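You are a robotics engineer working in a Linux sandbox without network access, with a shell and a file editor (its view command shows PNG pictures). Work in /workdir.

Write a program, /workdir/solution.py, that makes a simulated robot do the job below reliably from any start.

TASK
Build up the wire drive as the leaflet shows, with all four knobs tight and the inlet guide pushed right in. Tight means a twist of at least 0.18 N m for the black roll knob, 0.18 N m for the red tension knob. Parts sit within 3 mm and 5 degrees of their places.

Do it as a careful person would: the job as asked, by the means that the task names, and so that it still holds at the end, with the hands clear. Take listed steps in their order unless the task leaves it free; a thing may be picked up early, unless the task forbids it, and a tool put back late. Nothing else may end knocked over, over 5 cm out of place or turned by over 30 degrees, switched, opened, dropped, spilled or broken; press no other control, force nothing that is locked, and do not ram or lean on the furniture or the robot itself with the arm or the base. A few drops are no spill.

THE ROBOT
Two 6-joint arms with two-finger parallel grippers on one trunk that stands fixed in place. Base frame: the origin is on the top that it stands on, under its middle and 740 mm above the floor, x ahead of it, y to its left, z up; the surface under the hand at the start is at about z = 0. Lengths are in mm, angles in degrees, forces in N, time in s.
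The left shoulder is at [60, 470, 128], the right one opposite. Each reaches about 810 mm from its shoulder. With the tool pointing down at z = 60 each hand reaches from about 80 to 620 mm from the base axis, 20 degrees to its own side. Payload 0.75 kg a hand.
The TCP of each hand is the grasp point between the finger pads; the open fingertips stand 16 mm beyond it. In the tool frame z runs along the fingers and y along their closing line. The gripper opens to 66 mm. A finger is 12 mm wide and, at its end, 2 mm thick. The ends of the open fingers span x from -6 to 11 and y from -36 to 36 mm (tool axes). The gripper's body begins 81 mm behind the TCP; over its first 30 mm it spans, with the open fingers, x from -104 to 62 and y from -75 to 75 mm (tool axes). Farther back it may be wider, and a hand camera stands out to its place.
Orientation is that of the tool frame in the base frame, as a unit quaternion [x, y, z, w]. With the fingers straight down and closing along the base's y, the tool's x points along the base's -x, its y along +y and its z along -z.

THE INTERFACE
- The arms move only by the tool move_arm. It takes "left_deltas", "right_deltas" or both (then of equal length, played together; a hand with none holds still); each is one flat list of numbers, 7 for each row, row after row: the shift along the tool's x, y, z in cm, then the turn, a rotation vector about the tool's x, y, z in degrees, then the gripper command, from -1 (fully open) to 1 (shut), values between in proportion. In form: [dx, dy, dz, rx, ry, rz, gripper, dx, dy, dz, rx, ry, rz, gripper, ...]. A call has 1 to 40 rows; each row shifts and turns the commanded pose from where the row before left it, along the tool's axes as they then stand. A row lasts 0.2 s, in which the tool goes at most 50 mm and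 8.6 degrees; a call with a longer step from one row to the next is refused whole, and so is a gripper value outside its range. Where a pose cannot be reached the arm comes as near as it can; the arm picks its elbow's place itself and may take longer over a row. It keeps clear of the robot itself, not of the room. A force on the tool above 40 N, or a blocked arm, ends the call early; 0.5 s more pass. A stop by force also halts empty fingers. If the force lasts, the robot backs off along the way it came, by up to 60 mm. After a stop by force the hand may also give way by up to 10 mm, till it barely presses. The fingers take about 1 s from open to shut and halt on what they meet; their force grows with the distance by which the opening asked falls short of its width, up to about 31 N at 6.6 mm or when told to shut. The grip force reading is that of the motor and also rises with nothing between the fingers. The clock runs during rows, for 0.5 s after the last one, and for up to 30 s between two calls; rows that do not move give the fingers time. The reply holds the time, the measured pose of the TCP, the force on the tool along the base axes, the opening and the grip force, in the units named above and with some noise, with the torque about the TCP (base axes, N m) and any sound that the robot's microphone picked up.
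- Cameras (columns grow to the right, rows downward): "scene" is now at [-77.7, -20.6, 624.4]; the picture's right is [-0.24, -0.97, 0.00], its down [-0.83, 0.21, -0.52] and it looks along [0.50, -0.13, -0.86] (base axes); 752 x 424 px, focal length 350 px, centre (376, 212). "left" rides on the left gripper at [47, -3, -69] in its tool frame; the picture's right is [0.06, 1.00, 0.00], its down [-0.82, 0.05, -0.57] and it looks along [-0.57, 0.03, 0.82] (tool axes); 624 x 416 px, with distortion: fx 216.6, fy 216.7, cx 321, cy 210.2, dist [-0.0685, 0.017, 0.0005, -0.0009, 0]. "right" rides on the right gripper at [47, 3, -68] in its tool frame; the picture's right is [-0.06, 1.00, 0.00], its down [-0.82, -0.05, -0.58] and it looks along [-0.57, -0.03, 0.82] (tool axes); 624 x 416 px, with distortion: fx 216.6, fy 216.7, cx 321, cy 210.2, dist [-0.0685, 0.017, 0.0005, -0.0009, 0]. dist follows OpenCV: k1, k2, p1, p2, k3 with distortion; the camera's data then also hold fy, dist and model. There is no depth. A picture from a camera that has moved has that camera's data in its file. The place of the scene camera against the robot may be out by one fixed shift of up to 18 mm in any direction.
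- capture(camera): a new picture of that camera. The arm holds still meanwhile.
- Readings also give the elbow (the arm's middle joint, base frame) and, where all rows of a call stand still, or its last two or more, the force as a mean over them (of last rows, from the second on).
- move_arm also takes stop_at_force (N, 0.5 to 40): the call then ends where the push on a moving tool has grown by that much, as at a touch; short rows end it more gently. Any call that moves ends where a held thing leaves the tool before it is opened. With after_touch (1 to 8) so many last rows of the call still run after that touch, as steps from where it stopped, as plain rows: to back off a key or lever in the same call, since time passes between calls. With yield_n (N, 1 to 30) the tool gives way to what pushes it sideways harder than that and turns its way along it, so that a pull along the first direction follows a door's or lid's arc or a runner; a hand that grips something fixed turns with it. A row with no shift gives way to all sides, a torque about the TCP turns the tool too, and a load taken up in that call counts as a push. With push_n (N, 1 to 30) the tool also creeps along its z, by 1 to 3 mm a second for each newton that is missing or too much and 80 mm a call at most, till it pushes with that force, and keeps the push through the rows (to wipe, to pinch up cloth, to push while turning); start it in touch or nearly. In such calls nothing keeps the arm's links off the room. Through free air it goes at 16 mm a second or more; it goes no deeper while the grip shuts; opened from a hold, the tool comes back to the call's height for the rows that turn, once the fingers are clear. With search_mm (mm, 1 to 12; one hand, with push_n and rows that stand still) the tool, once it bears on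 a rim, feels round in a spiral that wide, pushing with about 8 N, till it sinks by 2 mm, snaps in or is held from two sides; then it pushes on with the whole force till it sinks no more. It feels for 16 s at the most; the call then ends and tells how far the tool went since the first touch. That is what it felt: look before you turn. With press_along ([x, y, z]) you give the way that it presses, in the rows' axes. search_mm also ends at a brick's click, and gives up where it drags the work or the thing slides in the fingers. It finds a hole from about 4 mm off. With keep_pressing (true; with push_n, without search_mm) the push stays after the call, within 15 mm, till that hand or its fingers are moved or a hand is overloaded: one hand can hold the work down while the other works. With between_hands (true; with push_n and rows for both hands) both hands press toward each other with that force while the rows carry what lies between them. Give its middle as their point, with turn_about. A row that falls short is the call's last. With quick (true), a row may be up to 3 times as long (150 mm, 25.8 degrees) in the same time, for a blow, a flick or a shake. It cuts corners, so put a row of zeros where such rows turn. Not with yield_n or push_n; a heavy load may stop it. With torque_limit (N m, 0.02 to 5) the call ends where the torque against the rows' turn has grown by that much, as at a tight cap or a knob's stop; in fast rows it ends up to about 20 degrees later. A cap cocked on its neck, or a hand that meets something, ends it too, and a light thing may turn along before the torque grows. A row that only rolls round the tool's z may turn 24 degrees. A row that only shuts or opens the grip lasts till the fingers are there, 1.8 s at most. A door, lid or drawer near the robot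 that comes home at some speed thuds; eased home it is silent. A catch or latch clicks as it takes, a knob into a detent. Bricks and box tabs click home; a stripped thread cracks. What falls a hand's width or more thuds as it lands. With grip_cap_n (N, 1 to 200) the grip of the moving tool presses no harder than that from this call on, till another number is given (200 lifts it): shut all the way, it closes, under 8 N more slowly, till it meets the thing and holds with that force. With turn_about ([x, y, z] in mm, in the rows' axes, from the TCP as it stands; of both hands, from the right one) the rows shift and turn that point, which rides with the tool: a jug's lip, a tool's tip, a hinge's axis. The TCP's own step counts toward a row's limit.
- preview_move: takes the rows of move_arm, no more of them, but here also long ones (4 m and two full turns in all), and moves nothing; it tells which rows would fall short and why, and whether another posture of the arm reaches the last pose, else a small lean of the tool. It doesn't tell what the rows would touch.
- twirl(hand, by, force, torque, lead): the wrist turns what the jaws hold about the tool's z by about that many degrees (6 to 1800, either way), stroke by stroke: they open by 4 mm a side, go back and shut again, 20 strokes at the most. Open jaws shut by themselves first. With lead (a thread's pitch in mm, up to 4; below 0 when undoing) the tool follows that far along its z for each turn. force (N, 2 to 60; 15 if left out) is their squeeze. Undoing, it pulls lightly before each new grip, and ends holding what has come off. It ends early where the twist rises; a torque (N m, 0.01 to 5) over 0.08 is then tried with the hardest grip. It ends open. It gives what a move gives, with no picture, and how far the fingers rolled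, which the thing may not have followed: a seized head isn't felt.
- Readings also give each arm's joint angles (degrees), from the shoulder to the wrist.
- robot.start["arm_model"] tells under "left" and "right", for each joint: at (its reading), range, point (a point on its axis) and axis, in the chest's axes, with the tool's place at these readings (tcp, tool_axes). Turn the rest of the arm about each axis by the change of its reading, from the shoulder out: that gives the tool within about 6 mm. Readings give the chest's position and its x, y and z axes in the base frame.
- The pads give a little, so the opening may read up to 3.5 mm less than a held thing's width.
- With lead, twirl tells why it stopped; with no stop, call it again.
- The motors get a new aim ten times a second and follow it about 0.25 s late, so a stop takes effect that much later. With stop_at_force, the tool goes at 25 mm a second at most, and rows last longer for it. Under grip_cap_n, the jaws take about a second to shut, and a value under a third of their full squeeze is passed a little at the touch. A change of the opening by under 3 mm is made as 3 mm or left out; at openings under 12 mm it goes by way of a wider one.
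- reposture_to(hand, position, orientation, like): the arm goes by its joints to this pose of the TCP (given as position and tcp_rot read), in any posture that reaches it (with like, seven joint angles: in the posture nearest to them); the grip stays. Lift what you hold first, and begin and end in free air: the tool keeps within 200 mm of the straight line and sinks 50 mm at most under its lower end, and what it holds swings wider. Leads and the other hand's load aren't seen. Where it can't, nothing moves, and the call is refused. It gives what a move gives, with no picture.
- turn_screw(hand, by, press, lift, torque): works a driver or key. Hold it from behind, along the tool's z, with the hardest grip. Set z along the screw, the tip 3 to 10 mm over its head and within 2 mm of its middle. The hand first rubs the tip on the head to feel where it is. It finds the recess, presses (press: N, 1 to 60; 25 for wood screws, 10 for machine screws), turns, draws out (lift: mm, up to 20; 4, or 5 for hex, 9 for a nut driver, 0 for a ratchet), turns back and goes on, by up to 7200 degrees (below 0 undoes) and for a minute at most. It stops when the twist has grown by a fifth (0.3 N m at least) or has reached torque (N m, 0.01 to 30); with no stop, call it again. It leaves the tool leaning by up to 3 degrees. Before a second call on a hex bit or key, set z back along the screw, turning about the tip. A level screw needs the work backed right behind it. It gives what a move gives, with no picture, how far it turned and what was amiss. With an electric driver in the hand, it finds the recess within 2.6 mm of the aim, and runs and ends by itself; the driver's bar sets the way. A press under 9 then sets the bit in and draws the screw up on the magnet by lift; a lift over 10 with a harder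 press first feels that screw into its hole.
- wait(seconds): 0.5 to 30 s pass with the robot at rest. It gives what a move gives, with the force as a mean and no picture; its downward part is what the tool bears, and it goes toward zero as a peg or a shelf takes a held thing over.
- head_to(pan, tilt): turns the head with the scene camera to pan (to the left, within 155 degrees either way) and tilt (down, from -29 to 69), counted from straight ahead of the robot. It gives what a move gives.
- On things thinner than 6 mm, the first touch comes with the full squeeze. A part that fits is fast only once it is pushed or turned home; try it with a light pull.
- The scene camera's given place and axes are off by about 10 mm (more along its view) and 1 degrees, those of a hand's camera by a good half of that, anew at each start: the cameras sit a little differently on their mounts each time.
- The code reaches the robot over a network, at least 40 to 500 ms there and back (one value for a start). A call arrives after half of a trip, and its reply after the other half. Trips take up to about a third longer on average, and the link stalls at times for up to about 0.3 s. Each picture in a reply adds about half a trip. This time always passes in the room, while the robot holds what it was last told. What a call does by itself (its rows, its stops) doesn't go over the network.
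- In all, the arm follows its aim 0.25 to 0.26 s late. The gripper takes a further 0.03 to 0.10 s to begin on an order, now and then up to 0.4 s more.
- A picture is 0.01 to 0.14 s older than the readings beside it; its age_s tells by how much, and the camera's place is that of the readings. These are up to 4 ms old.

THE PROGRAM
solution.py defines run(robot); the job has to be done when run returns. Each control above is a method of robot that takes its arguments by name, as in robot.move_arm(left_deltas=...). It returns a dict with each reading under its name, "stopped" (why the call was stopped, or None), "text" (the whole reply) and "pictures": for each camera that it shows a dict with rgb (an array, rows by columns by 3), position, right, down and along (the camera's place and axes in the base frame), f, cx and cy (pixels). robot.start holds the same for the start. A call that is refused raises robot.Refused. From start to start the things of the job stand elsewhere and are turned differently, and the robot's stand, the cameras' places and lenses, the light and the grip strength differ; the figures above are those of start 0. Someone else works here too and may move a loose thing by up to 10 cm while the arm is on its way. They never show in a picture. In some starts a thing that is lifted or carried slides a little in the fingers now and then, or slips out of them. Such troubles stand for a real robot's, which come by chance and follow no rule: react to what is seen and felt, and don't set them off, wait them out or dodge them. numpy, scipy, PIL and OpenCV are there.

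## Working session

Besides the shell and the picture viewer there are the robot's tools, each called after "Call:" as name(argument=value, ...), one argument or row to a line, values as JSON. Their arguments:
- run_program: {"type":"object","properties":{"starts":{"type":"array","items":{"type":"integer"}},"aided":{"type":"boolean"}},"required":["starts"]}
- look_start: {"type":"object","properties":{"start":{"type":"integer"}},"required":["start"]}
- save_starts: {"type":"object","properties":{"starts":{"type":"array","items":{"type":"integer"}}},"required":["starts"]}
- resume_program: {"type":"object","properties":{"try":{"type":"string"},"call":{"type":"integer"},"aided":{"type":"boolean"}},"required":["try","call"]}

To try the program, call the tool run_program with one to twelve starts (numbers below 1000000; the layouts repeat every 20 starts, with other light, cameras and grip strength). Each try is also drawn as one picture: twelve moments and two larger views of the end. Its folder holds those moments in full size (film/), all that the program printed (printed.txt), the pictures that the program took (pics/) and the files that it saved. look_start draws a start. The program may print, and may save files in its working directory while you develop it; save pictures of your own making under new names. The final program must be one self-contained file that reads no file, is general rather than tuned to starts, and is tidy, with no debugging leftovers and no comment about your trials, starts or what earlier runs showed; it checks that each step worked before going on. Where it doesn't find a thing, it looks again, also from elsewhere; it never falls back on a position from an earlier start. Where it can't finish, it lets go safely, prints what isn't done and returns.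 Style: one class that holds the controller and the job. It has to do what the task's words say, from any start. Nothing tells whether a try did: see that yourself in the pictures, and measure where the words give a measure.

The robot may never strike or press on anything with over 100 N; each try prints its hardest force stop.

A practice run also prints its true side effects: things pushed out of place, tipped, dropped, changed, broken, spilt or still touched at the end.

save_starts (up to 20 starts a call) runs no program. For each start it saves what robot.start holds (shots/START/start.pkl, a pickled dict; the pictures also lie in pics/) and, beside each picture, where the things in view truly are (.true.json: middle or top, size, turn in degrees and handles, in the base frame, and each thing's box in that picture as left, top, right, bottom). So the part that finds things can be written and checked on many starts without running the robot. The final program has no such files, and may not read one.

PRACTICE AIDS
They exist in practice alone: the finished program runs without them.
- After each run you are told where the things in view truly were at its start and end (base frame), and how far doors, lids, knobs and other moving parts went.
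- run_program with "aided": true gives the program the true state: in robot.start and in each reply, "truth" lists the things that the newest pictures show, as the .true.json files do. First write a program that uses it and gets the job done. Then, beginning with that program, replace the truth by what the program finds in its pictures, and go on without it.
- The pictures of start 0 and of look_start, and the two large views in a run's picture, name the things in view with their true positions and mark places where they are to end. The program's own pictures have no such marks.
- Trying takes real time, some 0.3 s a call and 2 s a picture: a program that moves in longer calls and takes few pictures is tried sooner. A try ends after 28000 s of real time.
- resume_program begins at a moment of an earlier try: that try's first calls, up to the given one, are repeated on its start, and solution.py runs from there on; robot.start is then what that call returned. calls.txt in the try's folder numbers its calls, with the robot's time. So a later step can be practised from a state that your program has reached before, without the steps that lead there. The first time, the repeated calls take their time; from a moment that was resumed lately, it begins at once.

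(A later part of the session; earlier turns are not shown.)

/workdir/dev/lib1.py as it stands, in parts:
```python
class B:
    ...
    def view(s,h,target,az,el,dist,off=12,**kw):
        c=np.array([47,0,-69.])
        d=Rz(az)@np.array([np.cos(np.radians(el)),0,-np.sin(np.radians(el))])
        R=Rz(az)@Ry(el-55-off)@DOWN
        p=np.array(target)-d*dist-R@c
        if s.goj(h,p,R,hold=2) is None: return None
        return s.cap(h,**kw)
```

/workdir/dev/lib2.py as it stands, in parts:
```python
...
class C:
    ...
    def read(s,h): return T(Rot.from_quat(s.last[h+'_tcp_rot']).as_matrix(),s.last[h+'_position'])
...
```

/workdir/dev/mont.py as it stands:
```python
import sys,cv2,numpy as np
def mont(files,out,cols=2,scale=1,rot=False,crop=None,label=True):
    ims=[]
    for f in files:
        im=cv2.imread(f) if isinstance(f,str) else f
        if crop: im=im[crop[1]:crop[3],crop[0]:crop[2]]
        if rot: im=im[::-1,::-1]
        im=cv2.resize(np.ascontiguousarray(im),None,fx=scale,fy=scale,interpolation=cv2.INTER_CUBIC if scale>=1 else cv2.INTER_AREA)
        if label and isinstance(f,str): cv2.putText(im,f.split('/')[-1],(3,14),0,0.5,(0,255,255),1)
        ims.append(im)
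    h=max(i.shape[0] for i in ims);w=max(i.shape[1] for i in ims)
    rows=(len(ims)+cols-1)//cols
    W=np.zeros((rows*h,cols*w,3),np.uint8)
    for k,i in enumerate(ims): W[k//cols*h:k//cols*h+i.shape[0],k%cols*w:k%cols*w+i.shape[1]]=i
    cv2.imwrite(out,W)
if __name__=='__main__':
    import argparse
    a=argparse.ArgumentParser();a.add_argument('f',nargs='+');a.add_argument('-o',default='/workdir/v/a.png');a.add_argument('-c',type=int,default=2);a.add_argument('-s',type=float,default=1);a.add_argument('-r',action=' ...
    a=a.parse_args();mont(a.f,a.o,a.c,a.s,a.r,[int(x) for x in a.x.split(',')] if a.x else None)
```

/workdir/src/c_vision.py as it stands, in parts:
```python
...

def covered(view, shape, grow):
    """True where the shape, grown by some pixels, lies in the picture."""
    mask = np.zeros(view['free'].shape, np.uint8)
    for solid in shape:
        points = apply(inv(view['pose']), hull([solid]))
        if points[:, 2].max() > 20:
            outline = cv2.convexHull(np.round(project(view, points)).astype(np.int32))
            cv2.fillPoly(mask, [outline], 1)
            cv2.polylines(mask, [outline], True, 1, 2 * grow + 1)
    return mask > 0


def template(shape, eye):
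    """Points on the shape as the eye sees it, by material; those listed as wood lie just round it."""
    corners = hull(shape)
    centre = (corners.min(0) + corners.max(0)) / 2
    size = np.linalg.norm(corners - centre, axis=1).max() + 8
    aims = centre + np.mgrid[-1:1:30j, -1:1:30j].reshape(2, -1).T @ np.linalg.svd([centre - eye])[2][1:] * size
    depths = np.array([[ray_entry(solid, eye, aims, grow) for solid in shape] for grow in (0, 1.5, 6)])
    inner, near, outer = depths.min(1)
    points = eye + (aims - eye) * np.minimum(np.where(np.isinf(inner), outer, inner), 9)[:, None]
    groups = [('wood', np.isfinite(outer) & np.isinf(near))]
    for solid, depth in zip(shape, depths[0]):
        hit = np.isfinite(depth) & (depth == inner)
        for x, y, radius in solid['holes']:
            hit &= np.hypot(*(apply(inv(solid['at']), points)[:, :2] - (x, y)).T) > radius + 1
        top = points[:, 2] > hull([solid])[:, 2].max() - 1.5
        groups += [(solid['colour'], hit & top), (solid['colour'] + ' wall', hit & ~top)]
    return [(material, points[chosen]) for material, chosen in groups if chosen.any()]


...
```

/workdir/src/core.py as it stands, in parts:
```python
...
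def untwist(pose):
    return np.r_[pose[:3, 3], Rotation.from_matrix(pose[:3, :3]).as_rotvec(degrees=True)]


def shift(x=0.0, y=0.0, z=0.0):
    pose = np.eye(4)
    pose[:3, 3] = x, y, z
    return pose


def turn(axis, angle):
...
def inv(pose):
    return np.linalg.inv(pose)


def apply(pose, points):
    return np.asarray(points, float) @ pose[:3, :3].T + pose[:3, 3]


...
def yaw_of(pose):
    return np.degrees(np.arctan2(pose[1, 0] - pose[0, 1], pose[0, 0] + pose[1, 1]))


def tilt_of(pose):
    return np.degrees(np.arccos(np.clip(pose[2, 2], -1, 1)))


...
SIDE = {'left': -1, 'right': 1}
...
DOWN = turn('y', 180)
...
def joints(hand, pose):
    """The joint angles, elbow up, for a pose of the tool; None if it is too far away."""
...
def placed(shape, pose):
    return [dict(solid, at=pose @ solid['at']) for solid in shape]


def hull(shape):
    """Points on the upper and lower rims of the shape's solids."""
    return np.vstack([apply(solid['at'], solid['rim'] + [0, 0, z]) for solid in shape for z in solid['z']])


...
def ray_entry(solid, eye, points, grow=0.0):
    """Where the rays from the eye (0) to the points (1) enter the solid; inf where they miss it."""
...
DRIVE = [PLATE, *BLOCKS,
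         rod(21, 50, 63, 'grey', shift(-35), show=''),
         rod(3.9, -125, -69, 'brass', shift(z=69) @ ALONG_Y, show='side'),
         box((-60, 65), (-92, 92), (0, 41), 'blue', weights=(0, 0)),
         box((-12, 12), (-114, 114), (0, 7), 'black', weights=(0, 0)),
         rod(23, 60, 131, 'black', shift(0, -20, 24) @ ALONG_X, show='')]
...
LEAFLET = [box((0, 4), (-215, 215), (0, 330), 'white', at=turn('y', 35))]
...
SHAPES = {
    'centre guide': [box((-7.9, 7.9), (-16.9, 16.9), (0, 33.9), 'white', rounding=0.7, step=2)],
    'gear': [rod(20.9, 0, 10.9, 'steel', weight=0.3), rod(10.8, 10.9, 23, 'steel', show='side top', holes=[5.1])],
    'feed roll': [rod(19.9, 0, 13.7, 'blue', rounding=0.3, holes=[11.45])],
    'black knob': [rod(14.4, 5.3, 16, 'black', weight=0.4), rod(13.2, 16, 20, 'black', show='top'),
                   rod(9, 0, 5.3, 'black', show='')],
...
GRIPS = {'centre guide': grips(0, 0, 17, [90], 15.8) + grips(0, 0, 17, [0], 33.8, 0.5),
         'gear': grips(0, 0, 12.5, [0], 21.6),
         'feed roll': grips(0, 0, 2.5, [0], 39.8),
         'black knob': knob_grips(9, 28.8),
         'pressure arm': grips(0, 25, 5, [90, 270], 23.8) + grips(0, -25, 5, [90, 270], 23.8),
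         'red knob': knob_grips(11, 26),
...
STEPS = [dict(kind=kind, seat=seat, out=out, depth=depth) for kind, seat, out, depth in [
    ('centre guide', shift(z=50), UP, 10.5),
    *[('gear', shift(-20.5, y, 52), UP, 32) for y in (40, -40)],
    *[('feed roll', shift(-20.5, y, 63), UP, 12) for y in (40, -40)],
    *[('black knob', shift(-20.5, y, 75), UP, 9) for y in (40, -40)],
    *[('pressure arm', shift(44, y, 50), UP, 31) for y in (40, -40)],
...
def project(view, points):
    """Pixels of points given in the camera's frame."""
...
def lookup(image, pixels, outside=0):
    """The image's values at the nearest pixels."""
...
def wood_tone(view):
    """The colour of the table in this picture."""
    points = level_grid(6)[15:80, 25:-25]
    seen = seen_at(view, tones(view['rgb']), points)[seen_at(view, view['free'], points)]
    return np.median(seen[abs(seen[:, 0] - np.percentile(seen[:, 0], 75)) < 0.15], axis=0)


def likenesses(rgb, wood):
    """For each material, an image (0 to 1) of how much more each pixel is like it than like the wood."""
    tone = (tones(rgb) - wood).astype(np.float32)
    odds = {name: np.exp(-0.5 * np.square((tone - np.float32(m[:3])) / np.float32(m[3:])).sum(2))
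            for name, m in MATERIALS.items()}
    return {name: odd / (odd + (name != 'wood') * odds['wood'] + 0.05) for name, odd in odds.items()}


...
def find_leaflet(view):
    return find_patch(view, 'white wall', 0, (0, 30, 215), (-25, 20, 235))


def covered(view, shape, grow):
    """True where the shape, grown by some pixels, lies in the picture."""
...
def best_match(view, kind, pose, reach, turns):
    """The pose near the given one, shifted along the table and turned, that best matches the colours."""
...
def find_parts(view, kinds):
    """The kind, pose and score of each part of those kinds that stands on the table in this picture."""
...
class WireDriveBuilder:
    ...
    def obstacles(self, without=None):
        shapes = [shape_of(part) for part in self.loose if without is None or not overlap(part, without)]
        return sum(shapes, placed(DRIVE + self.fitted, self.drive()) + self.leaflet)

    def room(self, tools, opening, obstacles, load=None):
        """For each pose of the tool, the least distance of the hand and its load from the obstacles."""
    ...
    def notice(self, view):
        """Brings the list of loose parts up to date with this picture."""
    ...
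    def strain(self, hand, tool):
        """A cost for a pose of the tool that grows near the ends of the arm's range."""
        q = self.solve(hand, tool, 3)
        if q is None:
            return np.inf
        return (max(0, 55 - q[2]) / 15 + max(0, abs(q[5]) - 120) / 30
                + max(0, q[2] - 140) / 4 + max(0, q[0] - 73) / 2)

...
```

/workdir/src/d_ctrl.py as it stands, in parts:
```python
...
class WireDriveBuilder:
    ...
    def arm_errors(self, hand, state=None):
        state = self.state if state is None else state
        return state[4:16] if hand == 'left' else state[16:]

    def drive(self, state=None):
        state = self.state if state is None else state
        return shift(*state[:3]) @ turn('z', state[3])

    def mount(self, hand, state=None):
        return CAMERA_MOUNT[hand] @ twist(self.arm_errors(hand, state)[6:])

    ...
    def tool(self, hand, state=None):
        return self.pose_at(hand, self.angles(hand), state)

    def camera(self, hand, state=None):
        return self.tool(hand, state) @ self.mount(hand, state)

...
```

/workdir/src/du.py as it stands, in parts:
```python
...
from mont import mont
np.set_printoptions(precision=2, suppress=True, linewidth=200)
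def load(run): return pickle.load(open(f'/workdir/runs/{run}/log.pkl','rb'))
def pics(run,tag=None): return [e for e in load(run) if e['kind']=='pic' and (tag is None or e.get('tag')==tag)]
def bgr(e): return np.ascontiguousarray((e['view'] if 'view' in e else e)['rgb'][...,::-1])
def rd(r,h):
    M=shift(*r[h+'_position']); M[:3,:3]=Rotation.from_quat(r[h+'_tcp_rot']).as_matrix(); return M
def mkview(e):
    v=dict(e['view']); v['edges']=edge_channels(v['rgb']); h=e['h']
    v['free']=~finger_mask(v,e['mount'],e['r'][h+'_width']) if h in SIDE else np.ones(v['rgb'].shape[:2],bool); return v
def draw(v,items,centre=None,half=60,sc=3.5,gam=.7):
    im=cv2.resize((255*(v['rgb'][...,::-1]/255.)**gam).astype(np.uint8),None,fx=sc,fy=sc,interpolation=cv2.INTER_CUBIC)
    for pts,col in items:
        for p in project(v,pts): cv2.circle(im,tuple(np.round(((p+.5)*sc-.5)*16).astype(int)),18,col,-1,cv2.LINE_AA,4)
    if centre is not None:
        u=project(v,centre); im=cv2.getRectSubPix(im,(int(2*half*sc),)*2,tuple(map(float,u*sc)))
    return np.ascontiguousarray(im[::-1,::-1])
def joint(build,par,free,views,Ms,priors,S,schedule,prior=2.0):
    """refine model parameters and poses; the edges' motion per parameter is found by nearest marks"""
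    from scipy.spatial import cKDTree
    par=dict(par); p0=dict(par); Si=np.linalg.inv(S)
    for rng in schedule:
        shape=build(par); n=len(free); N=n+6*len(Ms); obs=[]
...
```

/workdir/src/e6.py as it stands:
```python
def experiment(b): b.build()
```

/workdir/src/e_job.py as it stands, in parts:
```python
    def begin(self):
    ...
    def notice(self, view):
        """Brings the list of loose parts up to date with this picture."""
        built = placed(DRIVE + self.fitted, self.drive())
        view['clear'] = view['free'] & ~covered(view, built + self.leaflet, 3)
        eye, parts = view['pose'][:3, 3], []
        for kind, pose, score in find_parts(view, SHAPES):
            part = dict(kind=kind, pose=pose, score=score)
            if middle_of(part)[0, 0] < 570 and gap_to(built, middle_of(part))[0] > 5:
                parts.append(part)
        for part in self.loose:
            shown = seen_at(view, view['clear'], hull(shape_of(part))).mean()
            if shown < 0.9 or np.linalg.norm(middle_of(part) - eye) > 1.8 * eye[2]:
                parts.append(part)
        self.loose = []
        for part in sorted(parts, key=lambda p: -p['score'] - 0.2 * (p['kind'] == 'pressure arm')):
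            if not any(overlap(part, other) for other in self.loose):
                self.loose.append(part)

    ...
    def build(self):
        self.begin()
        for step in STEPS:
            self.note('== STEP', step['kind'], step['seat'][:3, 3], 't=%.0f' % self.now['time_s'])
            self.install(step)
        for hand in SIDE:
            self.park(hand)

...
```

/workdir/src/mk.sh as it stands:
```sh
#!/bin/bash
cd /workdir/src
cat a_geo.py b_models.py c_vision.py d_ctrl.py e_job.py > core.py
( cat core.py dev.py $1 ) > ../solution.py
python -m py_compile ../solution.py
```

```bash
cd /workdir; sed 's/ *$//' runs/014_start3/printed.txt | cut -c1-260; echo ------; sed 's/ *$//' runs/014_start6/printed.txt | cut -c1-260
```

```text
   #3 drive left 0.82 innov [13.59 47.44 -0.7   3.53 -5.19  2.76] W [277.62 -63.41  -0.02  -0.45]
   #4 drive left 0.82 innov [ 1.14 -1.22  0.09 -0.07  0.3   0.19] W [279.21 -63.41  -0.06  -1.21]
   #12 drive right 0.84 innov [21.2   5.61 -0.17 -1.42 -1.98  2.71] W [296.26 -56.38  -0.85   0.18]
   #13 drive right 0.78 innov [ 0.32 -0.93 -1.21 -0.29  0.11 -0.01] W [298.91 -55.13  -0.73   0.43]
   #14 drive right 0.92 innov [-2.24  0.97 -0.85 -0.12 -0.09 -0.07] W [301.41 -53.77  -0.68   0.58]
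  #20 == STEP centre guide [ 0.  0. 50.] t=129
  #20 plan left cost 1.4 fit tilt 12 [192.09 113.05  34.89] [300.02 -53.56  83.99]
  #21 loose centre guide score 0.66 share 0.56 [188.57 107.66  -0.66] 113
  #21 at grasp [ 0.94  0.95 -0.97 -0.33  0.24 -0.26]
  #22 held centre guide share 0.97 [ 2.    0.   -0.88  0.22  1.54  0.93] w 15.0
  #23 held centre guide share 0.96 [ 0.13  0.04 -0.32  0.67  0.17 -0.12] w 15.0
  #24 held centre guide share 0.94 [ 0.08  0.08  0.01  0.05 -0.25 -0.2 ] w 15.0
  #24 lined [-0.41  0.06 11.88 -0.29 -0.03 -0.21] 0.4
    [move_arm t=171.0] ['stopped: stopped in row 2 (left hand): it sank and bears again, or is held from two sides', 'the left tool went since the first touch: [-0.5, 0.3, -11.4]']
  #25 held centre guide share 0.96 [ 0.78 -0.14 -0.68 -0.1  -0.04 -0.54] w 15.0
  #25 pressed [0.28 0.04 0.62 0.87 0.06 0.46] [0.5, -2.1, 1.4]
  #25 eased [0.22 0.07 0.6  0.95 0.14 0.57] [1.4, -2.9, 6.6]
  #26 SEATED (np.float64(0.6), np.float64(0.97))
  #26 == STEP gear [-20.5  40.   52. ] t=176
  #26 plan left cost 0.1 fit tilt 0 [334.9 307.5  29. ] [279.   -17.02  80.22]
  #27 loose gear score 0.73 share 0.75 [323.84 308.43   1.26] 0
  #27 at grasp [-0.39  0.5  -0.28 -0.1  -0.06 -0.03]
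  #28 held gear share 0.69 [-0.04 -0.   -0.31 -0.04 -0.12 -0.  ] w 20.8
  #29 held gear share 0.60 [ 0.05 -0.02 -0.06 -0.05 -0.39 -0.01] w 20.8
  #30 held gear share 0.67 [ 0.1  -0.01 -0.06 -0.05 -0.37 -0.01] w 20.8
  #30 lined [ 0.31  0.31 35.47  0.02 -0.07 -0.04] 0.4
    [move_arm t=225.5] ['stopped: stopped in row 2 (left hand): it sank and bears again, or is held from two sides', 'the left tool went since the first touch: [0.1, -2.1, -3.7]']
  #31 held gear share 0.34 [ 0.56 -0.05 -0.58  0.13 -0.81 -0.03] w 20.8
  #31 pressed [ 2.09 -0.26 -2.37 -0.41 -1.94  0.16] [-0.2, -1.7, 2.2]
  #31 eased [ 2.05 -0.29 -2.33 -0.48 -2.03  0.17] [0.0, -4.0, 3.8]
  #32 SEATED (np.float64(1.58), np.float64(0.71))
  #32 == STEP gear [-20.5 -40.   52. ] t=231
  #32 plan left cost 1.5 fit tilt 24 [416.55  71.05  30.99] [280.07 -90.07  82.17]
  #33 loose gear score 0.00 share 0.15 [407.71  62.39   0.22] 0
  #33 no plan [('pressure arm', array([ 427., -269.]), np.float64(0.81)), ('pressure arm', array([ 432., -165.]), np.float64(0.65)), ('inlet guide', array([113., 209.]), np.float64(0.69)), ('red knob', array([ 204., -242.]), np.float64(0.68)), ('red knob', arr
Traceback (most recent call last):
  File "solution.py", line 1354, in run
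    try: experiment(b)
         ~~~~~~~~~~^^^
  File "solution.py", line 1358, in experiment
    def experiment(b): b.build()
                       ~~~~~~~^^
  File "solution.py", line 1305, in build
    self.install(step)
    ~~~~~~~~~~~~^^^^^^
  File "solution.py", line 1289, in install
    raise RuntimeError('no plan')
RuntimeError: no plan

END
------
   #3 drive left 0.69 innov [-16.05 -21.35  -5.44  -0.28  -2.03  -6.99] W [235.73 -49.28  -0.05  -2.22]
   #4 drive left 0.73 innov [ 4.51  1.   -0.66  0.38 -1.05  0.65] W [237.96 -51.76   0.11   0.91]
   #11 drive right 0.81 innov [ 2.44  7.15 -3.31  0.64 -0.13  2.27] W [238.08 -50.62  -0.12   0.75]
   #12 drive right 0.86 innov [ 1.46 -0.53 -0.43 -0.16 -0.15 -0.19] W [239.59 -50.04  -0.24   0.87]
  #19 == STEP centre guide [ 0.  0. 50.] t=142
  #19 no plan [('pressure arm', array([ 227., -411.]), np.float64(0.84)), ('pressure arm', array([ 425., -440.]), np.float64(0.8)), ('centre guide', array([76., 66.]), np.float64(0.84)), ('gear', array([ 12., 112.]), np.float64(0.84)), ('gear', array([224., 15
Traceback (most recent call last):
  File "solution.py", line 1354, in run
    try: experiment(b)
         ~~~~~~~~~~^^^
  File "solution.py", line 1358, in experiment
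    def experiment(b): b.build()
                       ~~~~~~~^^
  File "solution.py", line 1305, in build
    self.install(step)
    ~~~~~~~~~~~~^^^^^^
  File "solution.py", line 1289, in install
    raise RuntimeError('no plan')
RuntimeError: no plan

END
```

```bash
cd /workdir; cat > src/t.py <<'E'
from du import *
P=pics('014_start3')
ims=[cv2.resize(bgr(P[i])[::-1,::-1] if P[i]['h']!='scene' else bgr(P[i]),(780,520)) for i in (20,33,31,32)]
cv2.imwrite('/workdir/v/a.png',np.vstack([np.hstack(ims[:2]),np.hstack(ims[2:])]))
E
cd src; python t.py
```

```text
(no output)
```

View /workdir/v/a.png

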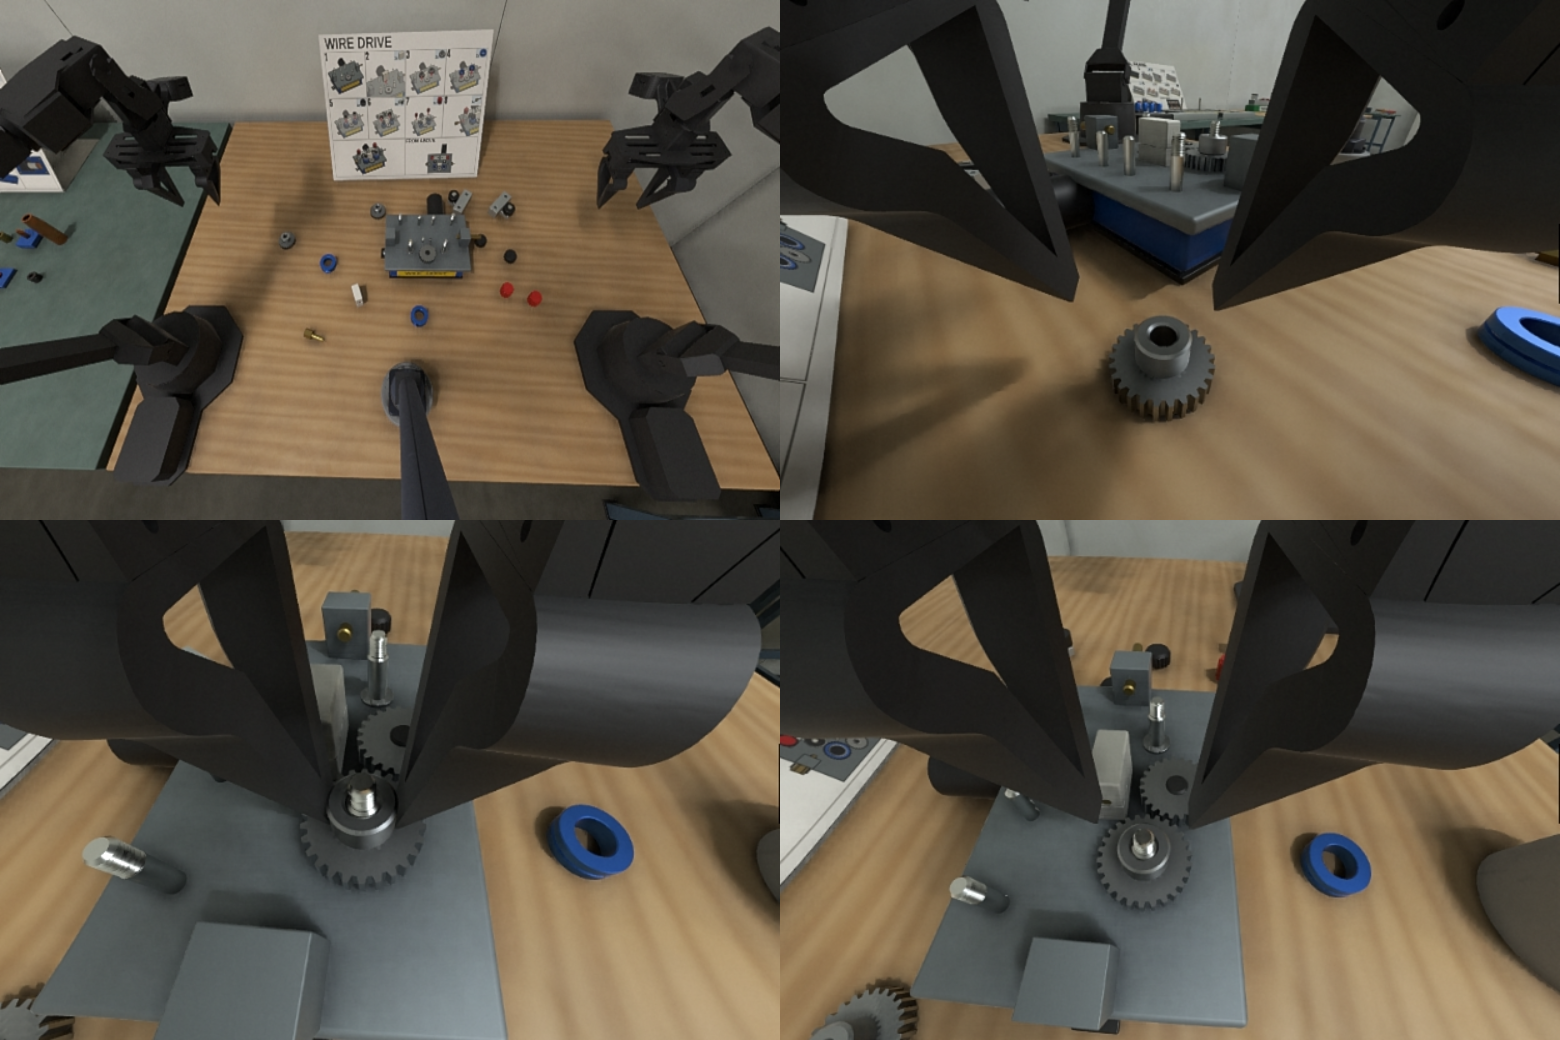

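```bash
cd /workdir; tail -8 runs/014_start6/calls.txt | cut -c1-200; sed -n 1,6p runs/014_start3/calls.txt | cut -c1-200; grep -c preview runs/014_start3/calls.txt; cat > src/t.py <<'E'
from du import *
P=pics('014_start3')
e=P[33]; v=mkview(e)
v0=mkview(P[2]); v0['like']=likenesses(v0['rgb'],wood_tone(v0))
for i,p in enumerate(P):
    if p['h']=='scene': print(i)
v0=mkview(P[0]); v0['like']=likenesses(v0['rgb'],wood_tone(v0)); L=placed(LEAFLET,find_leaflet(v0)[0])
m=covered(v,L,3); print(m.mean(), lookup(m,project(v,apply(inv(v['pose']),[[407,62,10]]))))
s=e['state']; m=covered(v,placed(DRIVE,shift(*s[:3])@turn('z',s[3])),3); print(m.mean(), lookup(m,project(v,apply(inv(v['pose']),[[407,62,10]]))))
E
cd src; python t.py
```

```text
54 127.8 s move_arm
55 128.1 s capture
56 128.7 s preview_move
57 135.7 s move_arm
58 136.0 s capture
59 136.6 s preview_move
60 141.6 s move_arm
61 141.9 s capture
1 4.2 s move_arm
2 7.4 s move_arm
3 8.7 s head_to
4 8.8 s capture
5 11.1 s move_arm
6 11.2 s capture
28
0
20
0.05307723126232742 [False]
0.09742511094674557 [False]
```

```bash
cd /workdir; cat > src/t.py <<'E'
from du import *
P=pics('014_start3')
w=wood_tone(mkview(P[1]))
print(w, [wood_tone(mkview(P[i])) for i in (2,3,4,5,6,21,27,33)])
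e=P[33]; v=mkview(e); v['like']=likenesses(v['rgb'],w); v['clear']=v['free']
print(find_parts(v,['gear']))
print(best_match(v,'gear',shift(407.7,62.4),6,(0,)))
ims=[bgr(e)]+[cv2.cvtColor((v['like'][k]*255).astype(np.uint8),cv2.COLOR_GRAY2BGR) for k in ('wood','steel','steel wall')]
for p in project(v,apply(inv(v['pose']),hull(placed(SHAPES['gear'],shift(407.7,62.4))))): cv2.circle(ims[0],tuple(p.astype(int)),1,(0,255,0),-1)
ims=[i[::-1,::-1] for i in ims]
cv2.imwrite('/workdir/v/a.png',np.vstack([np.hstack(ims[:2]),np.hstack(ims[2:])]))
E
cd src; python t.py
```

```text
[0.52 0.08 4.82] [array([0.53, 0.08, 4.82], dtype=float32), array([0.52, 0.07, 4.71], dtype=float32), array([0.52, 0.07, 4.69], dtype=float32), array([0.52, 0.07, 4.69], dtype=float32), array([0.52, 0.07, 4.69], dtype=float32), array([0.5 , 0.08, 4.8 ], dtype=float32), array([0.53, 0.08, 4.7 ], dtype=float32), array([0.39, 0.05, 4.81], dtype=float32)]
[('gear', array([[  1. ,   0. ,   0. , 409.5],
       [  0. ,   1. ,   0. ,  71.5],
       [  0. ,   0. ,   1. ,   0. ],
       [  0. ,   0. ,   0. ,   1. ]]), np.float64(0.6607037115528868))]
(array([[  1. ,   0. ,   0. , 409.7],
       [  0. ,   1. ,   0. ,  71.9],
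       [  0. ,   0. ,   1. ,   0. ],
       [  0. ,   0. ,   0. ,   1. ]]), np.float64(0.6634505926196723))
```

```bash
cd /workdir/src; python - <<'E'
import re
s=open('c_vision.py').read()
a=s.index('def covered('); b=s.index('def template(')
s=s[:a]+'''def covered(view, shape):
    """True where the shape lies in the picture, with a little to spare."""
    rows, columns = view['free'].shape
    pixels = np.mgrid[1.5:columns:4, 1.5:rows:4].T
    matrix = np.array([[view['f'], 0, view['cx']], [0, view.get('fy', view['f']), view['cy']], [0, 0, 1]])
    rays = cv2.undistortPoints(pixels.reshape(-1, 1, 2), matrix, np.array(view.get('dist', np.zeros(5)), float))
    points = apply(view['pose'], np.c_[rays[:, 0], np.ones(len(rays))] * 1000)
    hit = np.any([ray_entry(solid, view['pose'][:3, 3], points, 3) < 1 for solid in shape], axis=0)
    return cv2.resize(np.float32(hit).reshape(pixels.shape[:2]), (columns, rows)) > 0.3


'''+s[b:]
open('c_vision.py','w').write(s)
s=open('e_job.py').read()
s=s.replace("covered(view, built + self.leaflet, 3)","covered(view, built + self.leaflet)")
open('e_job.py','w').write(s)
E
cat > dev.py <<'E'


import pickle, time, base64, zlib
np.set_printoptions(precision=2, suppress=True, linewidth=200, legacy='1.25')
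class Spy:
    def __init__(s, r, log): s.r, s.log, s.start, s.Refused, s.truth, s.n, s.last = r, log, r.start, r.Refused, None, 0, 0
    def __getattr__(s, name):
        def call(**kw):
            s.n += 1
            rep = getattr(s.r, name)(**kw)
            if name == 'preview_move':
                s.log.append(dict(kind=name, args=kw, n=s.n, text=rep if isinstance(rep, str) else rep.get('text')))
                return rep
            if rep.get('truth'): s.truth = rep['truth']
            if name != 'capture':
                s.last = s.n
                s.log.append(dict(kind=name, args=kw, n=s.n, r={k: v for k, v in rep.items() if k != 'pictures'}))
                odd = [k + ': ' + str(v) for k, v in rep.items() if 'joints allow' not in k and not k.startswith(('left_', 'right_', 'chest', 'head', 'time_s', 'text', 'pictures', 'truth')) and v is not None]
                odd = [o.replace('; the commanded pose is now the measured one', '').replace('stopped: stopped in ', '').replace('it sank and bears again, or is held from two sides', 'SANK').replace(' tool went since the first touch', '') for o in odd if not o.startswith('stopped in row')]
                if odd: print('    [c%d t=%.0f]' % (s.n, rep['time_s']), *odd)
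            return rep
        return call
SKIP = ('robot', 'now', 'log')
class Dev(WireDriveBuilder):
    tag = None
    def __init__(s, robot):
        s.log = []; super().__init__(Spy(robot, s.log))
    def look(s, camera):
        v = super().look(camera)
        s.npic = getattr(s, 'npic', -1) + 1
        e = {k: x for k, x in v.items() if k not in ('edges', 'free', 'like', 'clear', 'rgb')}
        e['png'] = cv2.imencode('.webp', v['rgb'], [cv2.IMWRITE_WEBP_QUALITY, 97])[1].tobytes()
        s.log.append(dict(kind='pic', h=camera, tag=s.tag, no=s.npic, view=e, state=s.state.copy(), truth=s.robot.truth, wood=s.wood[camera], held=pickle.loads(pickle.dumps(s.held)),
                          r={k: x for k, x in s.now.items() if k not in ('pictures', 'text', 'arm_model')}, tool=s.tool(camera) if camera in SIDE else None, mount=s.mount(camera) if camera in SIDE else None))
        s.lastpic = len(s.log) - 1
        return v
    def see_fingers(s, hand):
        r = super().see_fingers(hand); r < 0.8 and print('fingers', hand, '%.2f' % r, s.arm_errors(hand)[6:]); return r
    def see_drive(s, hand, view, screens=()):
        before = s.drive(); cam = s.camera(hand); pose, share = super().see_drive(hand, view, screens)
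        d = untwist(inv(inv(cam) @ before) @ inv(view['pose']) @ pose)
        if share < 0.6 or abs(d[:3]).max() > 2: print('   #%d drive' % s.npic, hand, '%.2f' % share, 'innov', d, 'W', s.state[:4])
        s.log[s.lastpic].update(drive=pose, cam=view['pose']); return pose, share
    def note(s, *w): print('  #%d' % getattr(s, 'npic', -1), *w)
    def snap(s, label):
        s.log.append(dict(kind='snap', label=label, call=s.robot.last, r={k: x for k, x in s.now.items() if k not in ('pictures', 'text', 'arm_model')}, data=zlib.compress(pickle.dumps({k: v for k, v in s.__dict__.items() if k not in SKIP}))))
    def restore(s, text, call):
        s.__dict__.update(pickle.loads(zlib.decompress(base64.b64decode(text)))); s.robot.n = s.robot.last = call
    def install(s, step):
        s.snap([x is step for x in STEPS].index(True)); return super().install(step)
    def save(s):
        pickle.dump(s.log, open('log.pkl', 'wb')); print('END' + ' ' * 3000)
    def things(s, name):
        t = s.robot.truth; t = t['things'] if isinstance(t, dict) else t
        return [x for x in t if name in x['name']]
def run(robot):
    b = Dev(robot)
    try: experiment(b)
    except Exception:
        import traceback; print(traceback.format_exc())
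    b.save()
E
python - <<'E'
s=open('/workdir/src/du.py').read()
s=s.replace("def load(run): return pickle.load(open(f'/workdir/runs/{run}/log.pkl','rb'))",
"""def load(run):
    L=pickle.load(open(f'/workdir/runs/{run}/log.pkl','rb'))
    for e in L:
        if e['kind']=='pic' and 'png' in e['view']: e['view']['rgb']=cv2.imdecode(np.frombuffer(e['view'].pop('png'),np.uint8),1)
    return L
def picd(run): return {e['no']:e for e in load(run) if e['kind']=='pic'}
def show(run,nos,cols=3,w=624,crop=None):
    P=picd(run); ims=[]
    for n in nos:
        im=bgr(P[n]); im=im if P[n]['h']=='scene' else im[::-1,::-1]
        if crop and P[n]['h']!='scene': im=im[crop[1]:crop[3],crop[0]:crop[2]]
        h=int(w*(crop[3]-crop[1])/(crop[2]-crop[0])) if crop else w*2//3
        im=cv2.resize((255*(im/255.)**.8).astype(np.uint8),(w,h),interpolation=cv2.INTER_CUBIC); cv2.putText(im,'#%d'%n,(4,20),0,.7,(0,255,255),2); ims.append(im)
    while len(ims)%cols: ims.append(ims[0]*0)
    cv2.imwrite('/workdir/v/a.png',np.vstack([np.hstack(ims[i:i+cols]) for i in range(0,len(ims),cols)]))
def builder(run,label):
    import zlib
    e=[e for e in load(run) if e['kind']=='snap' and e['label']==label][-1]
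    class R: start=e['r']
    b=WireDriveBuilder(R); b.__dict__.update(pickle.loads(zlib.decompress(e['data']))); return b""")
s=s.replace("linewidth=200)","linewidth=200, legacy='1.25')")
open('/workdir/src/du.py','w').write(s)
E
cat > res.py <<'E'
import sys,pickle,base64,os
run,label=sys.argv[1],int(sys.argv[2]); body=sys.argv[3] if len(sys.argv)>3 else 'b.carry_on(%d)'%label
e=[e for e in pickle.load(open(f'/workdir/runs/{run}/log.pkl','rb')) if e['kind']=='snap' and e['label']==label][-1]
open('/workdir/src/er.py','w').write("def experiment(b):\n    b.restore(%r, %d)\n    %s\n"%(base64.b64encode(e['data']).decode(),e['call'],body))
os.system('/workdir/src/mk.sh er.py'); print('resume',run,'call',e['call'])
E
cat > sh.py <<'E'
from du import *
a=sys.argv; c='-c' in a; a=[x for x in a if x!='-c']; n=[int(x) for x in a[2:]]
show(a[1],n,cols=min(len(n),4 if c else 3),w=480 if c else 624,crop=(180,130,440,390) if c else None)
E
python - <<'E'
s=open('/workdir/src/e_job.py').read()
s=s.replace("""        self.begin()
        for step in STEPS:
""","""        self.begin()
        self.carry_on(0)

    def carry_on(self, first):
        for step in STEPS[first:]:
""")
open('/workdir/src/e_job.py','w').write(s)
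E
grep -n "robot_allows" -A4 d_ctrl.py | head -8; ./mk.sh e6.py; ls -la ../runs/014_start3/ ../runs/014_start3/pics | head -20
```

```text
144:    def robot_allows(self, hand, path):
145-        """Whether the arm can go that way without meeting the robot itself."""
146-        rows, _ = self.rows(hand, path[::-1][::len(path) // 24 + 1][::-1])
147-        return 'every row is in reach' in self.robot.preview_move(**{hand + '_deltas': sum(rows, [])})
148-
--
194:                if routes[-1][0] > -2 and self.robot_allows(hand, path[1:]):
195-                    return path[1:]
../runs/014_start3/:
total 27856
drwxr-xr-x  4 agent agent     4096 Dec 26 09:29 .
drwxr-xr-x 19 agent agent     4096 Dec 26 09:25 ..
-rw-r--r--  1 agent agent     2598 Jan  1  1970 calls.txt
drwxr-xr-x  2 agent agent     4096 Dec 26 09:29 film
-rw-r--r--  1 agent agent  1350137 Jan  1  1970 film.png
-rw-r--r--  1 agent agent 27072147 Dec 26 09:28 log.pkl
drwxr-xr-x  2 agent agent     4096 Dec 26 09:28 pics
-rw-r--r--  1 agent agent     6685 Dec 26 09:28 printed.txt
-rw-r--r--  1 agent agent    69462 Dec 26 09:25 solution.py

../runs/014_start3/pics:
total 11840
drwxr-xr-x 2 agent agent   4096 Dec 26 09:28 .
drwxr-xr-x 4 agent agent   4096 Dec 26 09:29 ..
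-rw-r--r-- 1 agent agent    273 Jan  1  1970 000_left.json
-rw-r--r-- 1 agent agent 326251 Jan  1  1970 000_left.png
-rw-r--r-- 1 agent agent    275 Jan  1  1970 000_right.json
-rw-r--r-- 1 agent agent 311340 Jan  1  1970 000_right.png
```

```bash
cd /workdir; cat > src/t.py <<'E'
from du import *
P=pics('014_start6')
e=P[-1]
class R: start=e['r']
b=WireDriveBuilder(R); b.state=e['state']; print(b.state)
v=mkview(e); v['like']=likenesses(v['rgb'],wood_tone(v)); b.leaflet=placed(LEAFLET,find_leaflet(v)[0]); b.notice(v)
for p in b.loose: print(p['kind'],p['pose'][:2,3],yaw_of(p['pose']),p['score'])
part=[p for p in b.loose if p['kind']=='centre guide'][0]
for h in SIDE:
  for g in GRIPS['centre guide']:
    for a in (0,180):
        T=part['pose']@turn('z',a)@inv(g['pose']); q=joints(h,T)
        if q is not None and q[0]<82: print(h,g['width'],'%.0f'%tilt_of(T@DOWN),a,q-b.arm_errors(h)[:6],b.strain(h,T),b.room([T],g['width']+9,b.obstacles(part)))
E
cd src; python t.py
```

```text
[236.6  -50.25  -0.36   0.16  -0.64  -0.71   0.21   1.92   0.97   5.43   7.02  -4.72  -1.84   0.28   0.78   0.09   0.27  -0.33  -0.01  -0.1    0.74   3.07  -7.5   -2.64  -6.35  -0.04   0.17   0.07]
pressure arm [ 226.78 -411.33] -22.99999999999999 0.837147925502166
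pressure arm [ 424.71 -440.28] 167.0 0.793652637207902
centre guide [76. 66.] 160.0 0.8407188878689117
gear [ 11.5 111.5] 0.0 0.8388208428614038
gear [223.5 156. ] 0.0 0.7665256561349151
inlet guide [ 90.7  217.82] -26.999999999999993 0.7399899118838198
red knob [  70.5 -143.5] 0.0 0.6460079762323357
black knob [ 244.5 -211.5] 0.0 0.6409392347499204
red knob [ 148.5 -202. ] 0.0 0.6285623755481331
black knob [ 277. -273.] 0.0 0.5797837242630688
feed roll [ 362.5 -186. ] 0.0 0.5339244294512727
feed roll [328.  62.] 0.0 0.4617181831668355
left 15.8 33 0 [ 80.06   7.17 129.49  46.87  20.64 -78.51] inf [36.57]
left 15.8 41 0 [  77.53    7.01  134.71   81.04   20.2  -114.09] inf [29.29]
left 33.8 24 0 [  78.18   26.74   94.47   19.01   72.83 -136.38] inf [7.77]
left 33.8 33 0 [  75.02   30.94   90.45   24.71   79.92 -140.48] 1.692476203033324 [-6.21]
left 33.8 41 0 [  72.63   35.05   86.81   29.24   86.29 -143.09] 0.7697119115860241 [-3.14]
left 33.8 15 180 [81.06 23.81 97.6  12.2  66.29 48.57] inf [8.37]
right 33.8 24 0 [ 79.04  39.27  71.7   25.86  66.71 -93.38] inf [7.77]
right 33.8 33 0 [  75.71   39.68   74.04   36.03   66.62 -101.53] 1.35695082396726 [-6.21]
right 33.8 41 0 [  72.99   40.81   75.54   44.8    67.88 -108.59] 0.0 [-3.14]
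```

Call:
run_program(
  starts=[3,1,13,0],
)

```text
start 3: the program ran to its end; ended at 1125 s after 623 calls; force stops 11, the hardest at 52 N; side effects: fd tension0 is still touched; picture: runs/015_start3/film.png
truly, at the start (base frame, mm): centre guide middle [184.0, 113.0, 17.0], turned -159.0 degrees; inlet guide middle [103.0, 204.0, 8.0], turned 72.0 degrees; drive gear middle [402.0, 74.0, 12.0], turned -111.0 degrees; blue feed roll middle [146.0, -31.0, 7.0], turned 65.0 degrees; pressure arm middle [407.0, -269.0, 14.0], turned -45.0 degrees; drive gear middle [319.0, 311.0, 12.0], turned 41.0 degrees; blue feed roll middle [261.0, 194.0, 7.0], turned 164.0 degrees; pressure arm middle [429.0, -145.0, 14.0], turned 147.0 degrees; black roll knob middle [318.0, -194.0, 10.0], turned 70.0 degrees; red tension knob middle [199.0, -236.0, 14.0], turned 60.0 degrees; black roll knob middle [279.0, -262.0, 10.0], turned 41.0 degrees; red tension knob middle [181.0, -297.0, 14.0], turned -66.0 degrees; wire drive leaflet middle [602.0, 2.0, 133.0], turned -89.0 degrees
truly, at the end (base frame, mm): centre guide middle [290.0, -50.0, 67.0], turned -90.0 degrees; inlet guide middle [103.0, 204.0, 8.0], turned 72.0 degrees; drive gear middle [269.0, -90.0, 64.0], turned -88.0 degrees; blue feed roll middle [269.0, -90.0, 69.0], turned -53.0 degrees; pressure arm middle [319.0, -10.0, 64.0], turned -90.0 degrees; drive gear middle [269.0, -10.0, 64.0], turned -77.0 degrees; blue feed roll middle [269.0, -10.0, 69.0], turned 41.0 degrees; pressure arm middle [318.0, -90.0, 64.0], turned -90.0 degrees; black roll knob middle [269.0, -90.0, 85.0], turned 134.0 degrees; red tension knob middle [334.0, 13.0, 93.0], turned 65.0 degrees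; black roll knob middle [270.0, -10.0, 85.0], turned -134.0 degrees; red tension knob middle [181.0, -297.0, 14.0], turned -66.0 degrees; wire drive leaflet middle [602.0, 2.0, 133.0], turned -89.0 degrees

start 1: the program ran to its end; ended at 692 s after 333 calls; force stops 2, the hardest at 46 N; side effects: fd keeper0 is still touched; picture: runs/015_start1/film.png
truly, at the start (base frame, mm): centre guide middle [122.0, 147.0, 17.0], turned 84.0 degrees; inlet guide middle [271.0, 155.0, 8.0], turned 75.0 degrees; drive gear middle [430.0, 232.0, 12.0], turned 82.0 degrees; blue feed roll middle [438.0, -135.0, 7.0], turned 7.0 degrees; pressure arm middle [573.0, -322.0, 14.0], turned -5.0 degrees; drive gear middle [442.0, 347.0, 12.0], turned 94.0 degrees; blue feed roll middle [357.0, 276.0, 7.0], turned 7.0 degrees; pressure arm middle [145.0, -169.0, 14.0], turned -109.0 degrees; black roll knob middle [241.0, -92.0, 10.0], turned -90.0 degrees; red tension knob middle [284.0, -243.0, 14.0], turned -93.0 degrees; black roll knob middle [356.0, -183.0, 10.0], turned -116.0 degrees; red tension knob middle [382.0, -237.0, 14.0], turned -147.0 degrees; wire drive leaflet middle [604.0, 3.0, 133.0], turned -88.0 degrees
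truly, at the end (base frame, mm): centre guide middle [340.0, 0.0, 67.0], turned -90.0 degrees; inlet guide middle [271.0, 155.0, 8.0], turned 75.0 degrees; drive gear middle [319.0, 40.0, 64.0], turned -22.0 degrees; blue feed roll middle [319.0, -40.0, 69.0], turned -82.0 degrees; pressure arm middle [573.0, -322.0, 14.0], turned -5.0 degrees; drive gear middle [319.0, -40.0, 64.0], turned 16.0 degrees; blue feed roll middle [319.0, 40.0, 69.0], turned -76.0 degrees; pressure arm middle [145.0, -169.0, 14.0], turned -109.0 degrees; black roll knob middle [319.0, 40.0, 92.0], turned -59.0 degrees; red tension knob middle [284.0, -243.0, 14.0], turned -93.0 degrees; black roll knob middle [356.0, -183.0, 10.0], turned -116.0 degrees; red tension knob middle [382.0, -237.0, 14.0], turned -147.0 degrees; wire drive leaflet middle [604.0, 3.0, 133.0], turned -88.0 degrees

start 13: the program ran to its end; ended at 877 s after 543 calls; force stops 0; side effects: fd arm0 is still touched; picture: runs/015_start13/film.png
truly, at the start (base frame, mm): centre guide middle [228.0, 126.0, 17.0], turned -86.0 degrees; inlet guide middle [282.0, 114.0, 8.0], turned 87.0 degrees; drive gear middle [148.0, -125.0, 12.0], turned -100.0 degrees; blue feed roll middle [70.0, 110.0, 7.0], turned -141.0 degrees; pressure arm middle [358.0, -224.0, 14.0], turned -18.0 degrees; drive gear middle [277.0, 210.0, 12.0], turned 147.0 degrees; blue feed roll middle [513.0, 253.0, 7.0], turned -32.0 degrees; pressure arm middle [460.0, -376.0, 14.0], turned 161.0 degrees; black roll knob middle [229.0, -275.0, 10.0], turned -98.0 degrees; red tension knob middle [253.0, -188.0, 14.0], turned 129.0 degrees; black roll knob middle [281.0, -326.0, 10.0], turned -97.0 degrees; red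 tension knob middle [137.0, -264.0, 14.0], turned 66.0 degrees; wire drive leaflet middle [553.0, -24.0, 133.0], turned -90.0 degrees
truly, at the end (base frame, mm): centre guide middle [290.0, -50.0, 67.0], turned -90.0 degrees; inlet guide middle [282.0, 114.0, 8.0], turned 87.0 degrees; drive gear middle [270.0, -90.0, 63.0], turned -59.0 degrees; blue feed roll middle [270.0, -89.0, 69.0], turned -75.0 degrees; pressure arm middle [365.0, -228.0, 38.0], turned -17.0 degrees; drive gear middle [269.0, -10.0, 64.0], turned 47.0 degrees; blue feed roll middle [270.0, -10.0, 69.0], turned 0.0 degrees; pressure arm middle [319.0, -9.0, 64.0], turned -90.0 degrees; black roll knob middle [270.0, -90.0, 85.0], turned 75.0 degrees; red tension knob middle [253.0, -188.0, 14.0], turned 129.0 degrees; black roll knob middle [270.0, -10.0, 85.0], turned 87.0 degrees; red tension knob middle [137.0, -264.0, 14.0], turned 66.0 degrees; wire drive leaflet middle [553.0, -24.0, 133.0], turned -90.0 degrees

start 0: the program ran to its end; ended at 1631 s after 927 calls; force stops 3, the hardest at 46 N; side effects: none; picture: runs/015_start0/film.png
truly, at the start (base frame, mm): centre guide middle [194.0, 51.0, 17.0], turned -174.0 degrees; inlet guide middle [227.0, 163.0, 8.0], turned 127.0 degrees; drive gear middle [297.0, 121.0, 12.0], turned 83.0 degrees; blue feed roll middle [435.0, -188.0, 7.0], turned 120.0 degrees; pressure arm middle [340.0, -267.0, 14.0], turned 73.0 degrees; drive gear middle [402.0, 235.0, 12.0], turned -21.0 degrees; blue feed roll middle [448.0, -11.0, 7.0], turned 177.0 degrees; pressure arm middle [431.0, -351.0, 14.0], turned -103.0 degrees; black roll knob middle [175.0, -125.0, 10.0], turned -13.0 degrees; red tension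 knob middle [257.0, -285.0, 14.0], turned -173.0 degrees; black roll knob middle [331.0, -354.0, 10.0], turned -91.0 degrees; red tension knob middle [136.0, -279.0, 14.0], turned -172.0 degrees; wire drive leaflet middle [603.0, -126.0, 133.0], turned -89.0 degrees
truly, at the end (base frame, mm): centre guide middle [290.0, -100.0, 67.0], turned 90.0 degrees; inlet guide middle [290.0, -7.0, 69.0], turned -4.0 degrees; drive gear middle [270.0, -60.0, 64.0], turned -138.0 degrees; blue feed roll middle [269.0, -140.0, 69.0], turned 119.0 degrees; pressure arm middle [319.0, -140.0, 64.0], turned -89.0 degrees; drive gear middle [269.0, -140.0, 64.0], turned -130.0 degrees; blue feed roll middle [270.0, -59.0, 69.0], turned 140.0 degrees; pressure arm middle [318.0, -60.0, 64.0], turned -90.0 degrees; black roll knob middle [269.0, -60.0, 85.0], turned 173.0 degrees; red tension knob middle [334.0, -37.0, 86.0], turned 7.0 degrees; black roll knob middle [270.0, -140.0, 85.0], turned 75.0 degrees; red tension knob middle [334.0, -163.0, 89.0], turned -136.0 degrees; wire drive leaflet middle [603.0, -126.0, 133.0], turned -89.0 degrees
```

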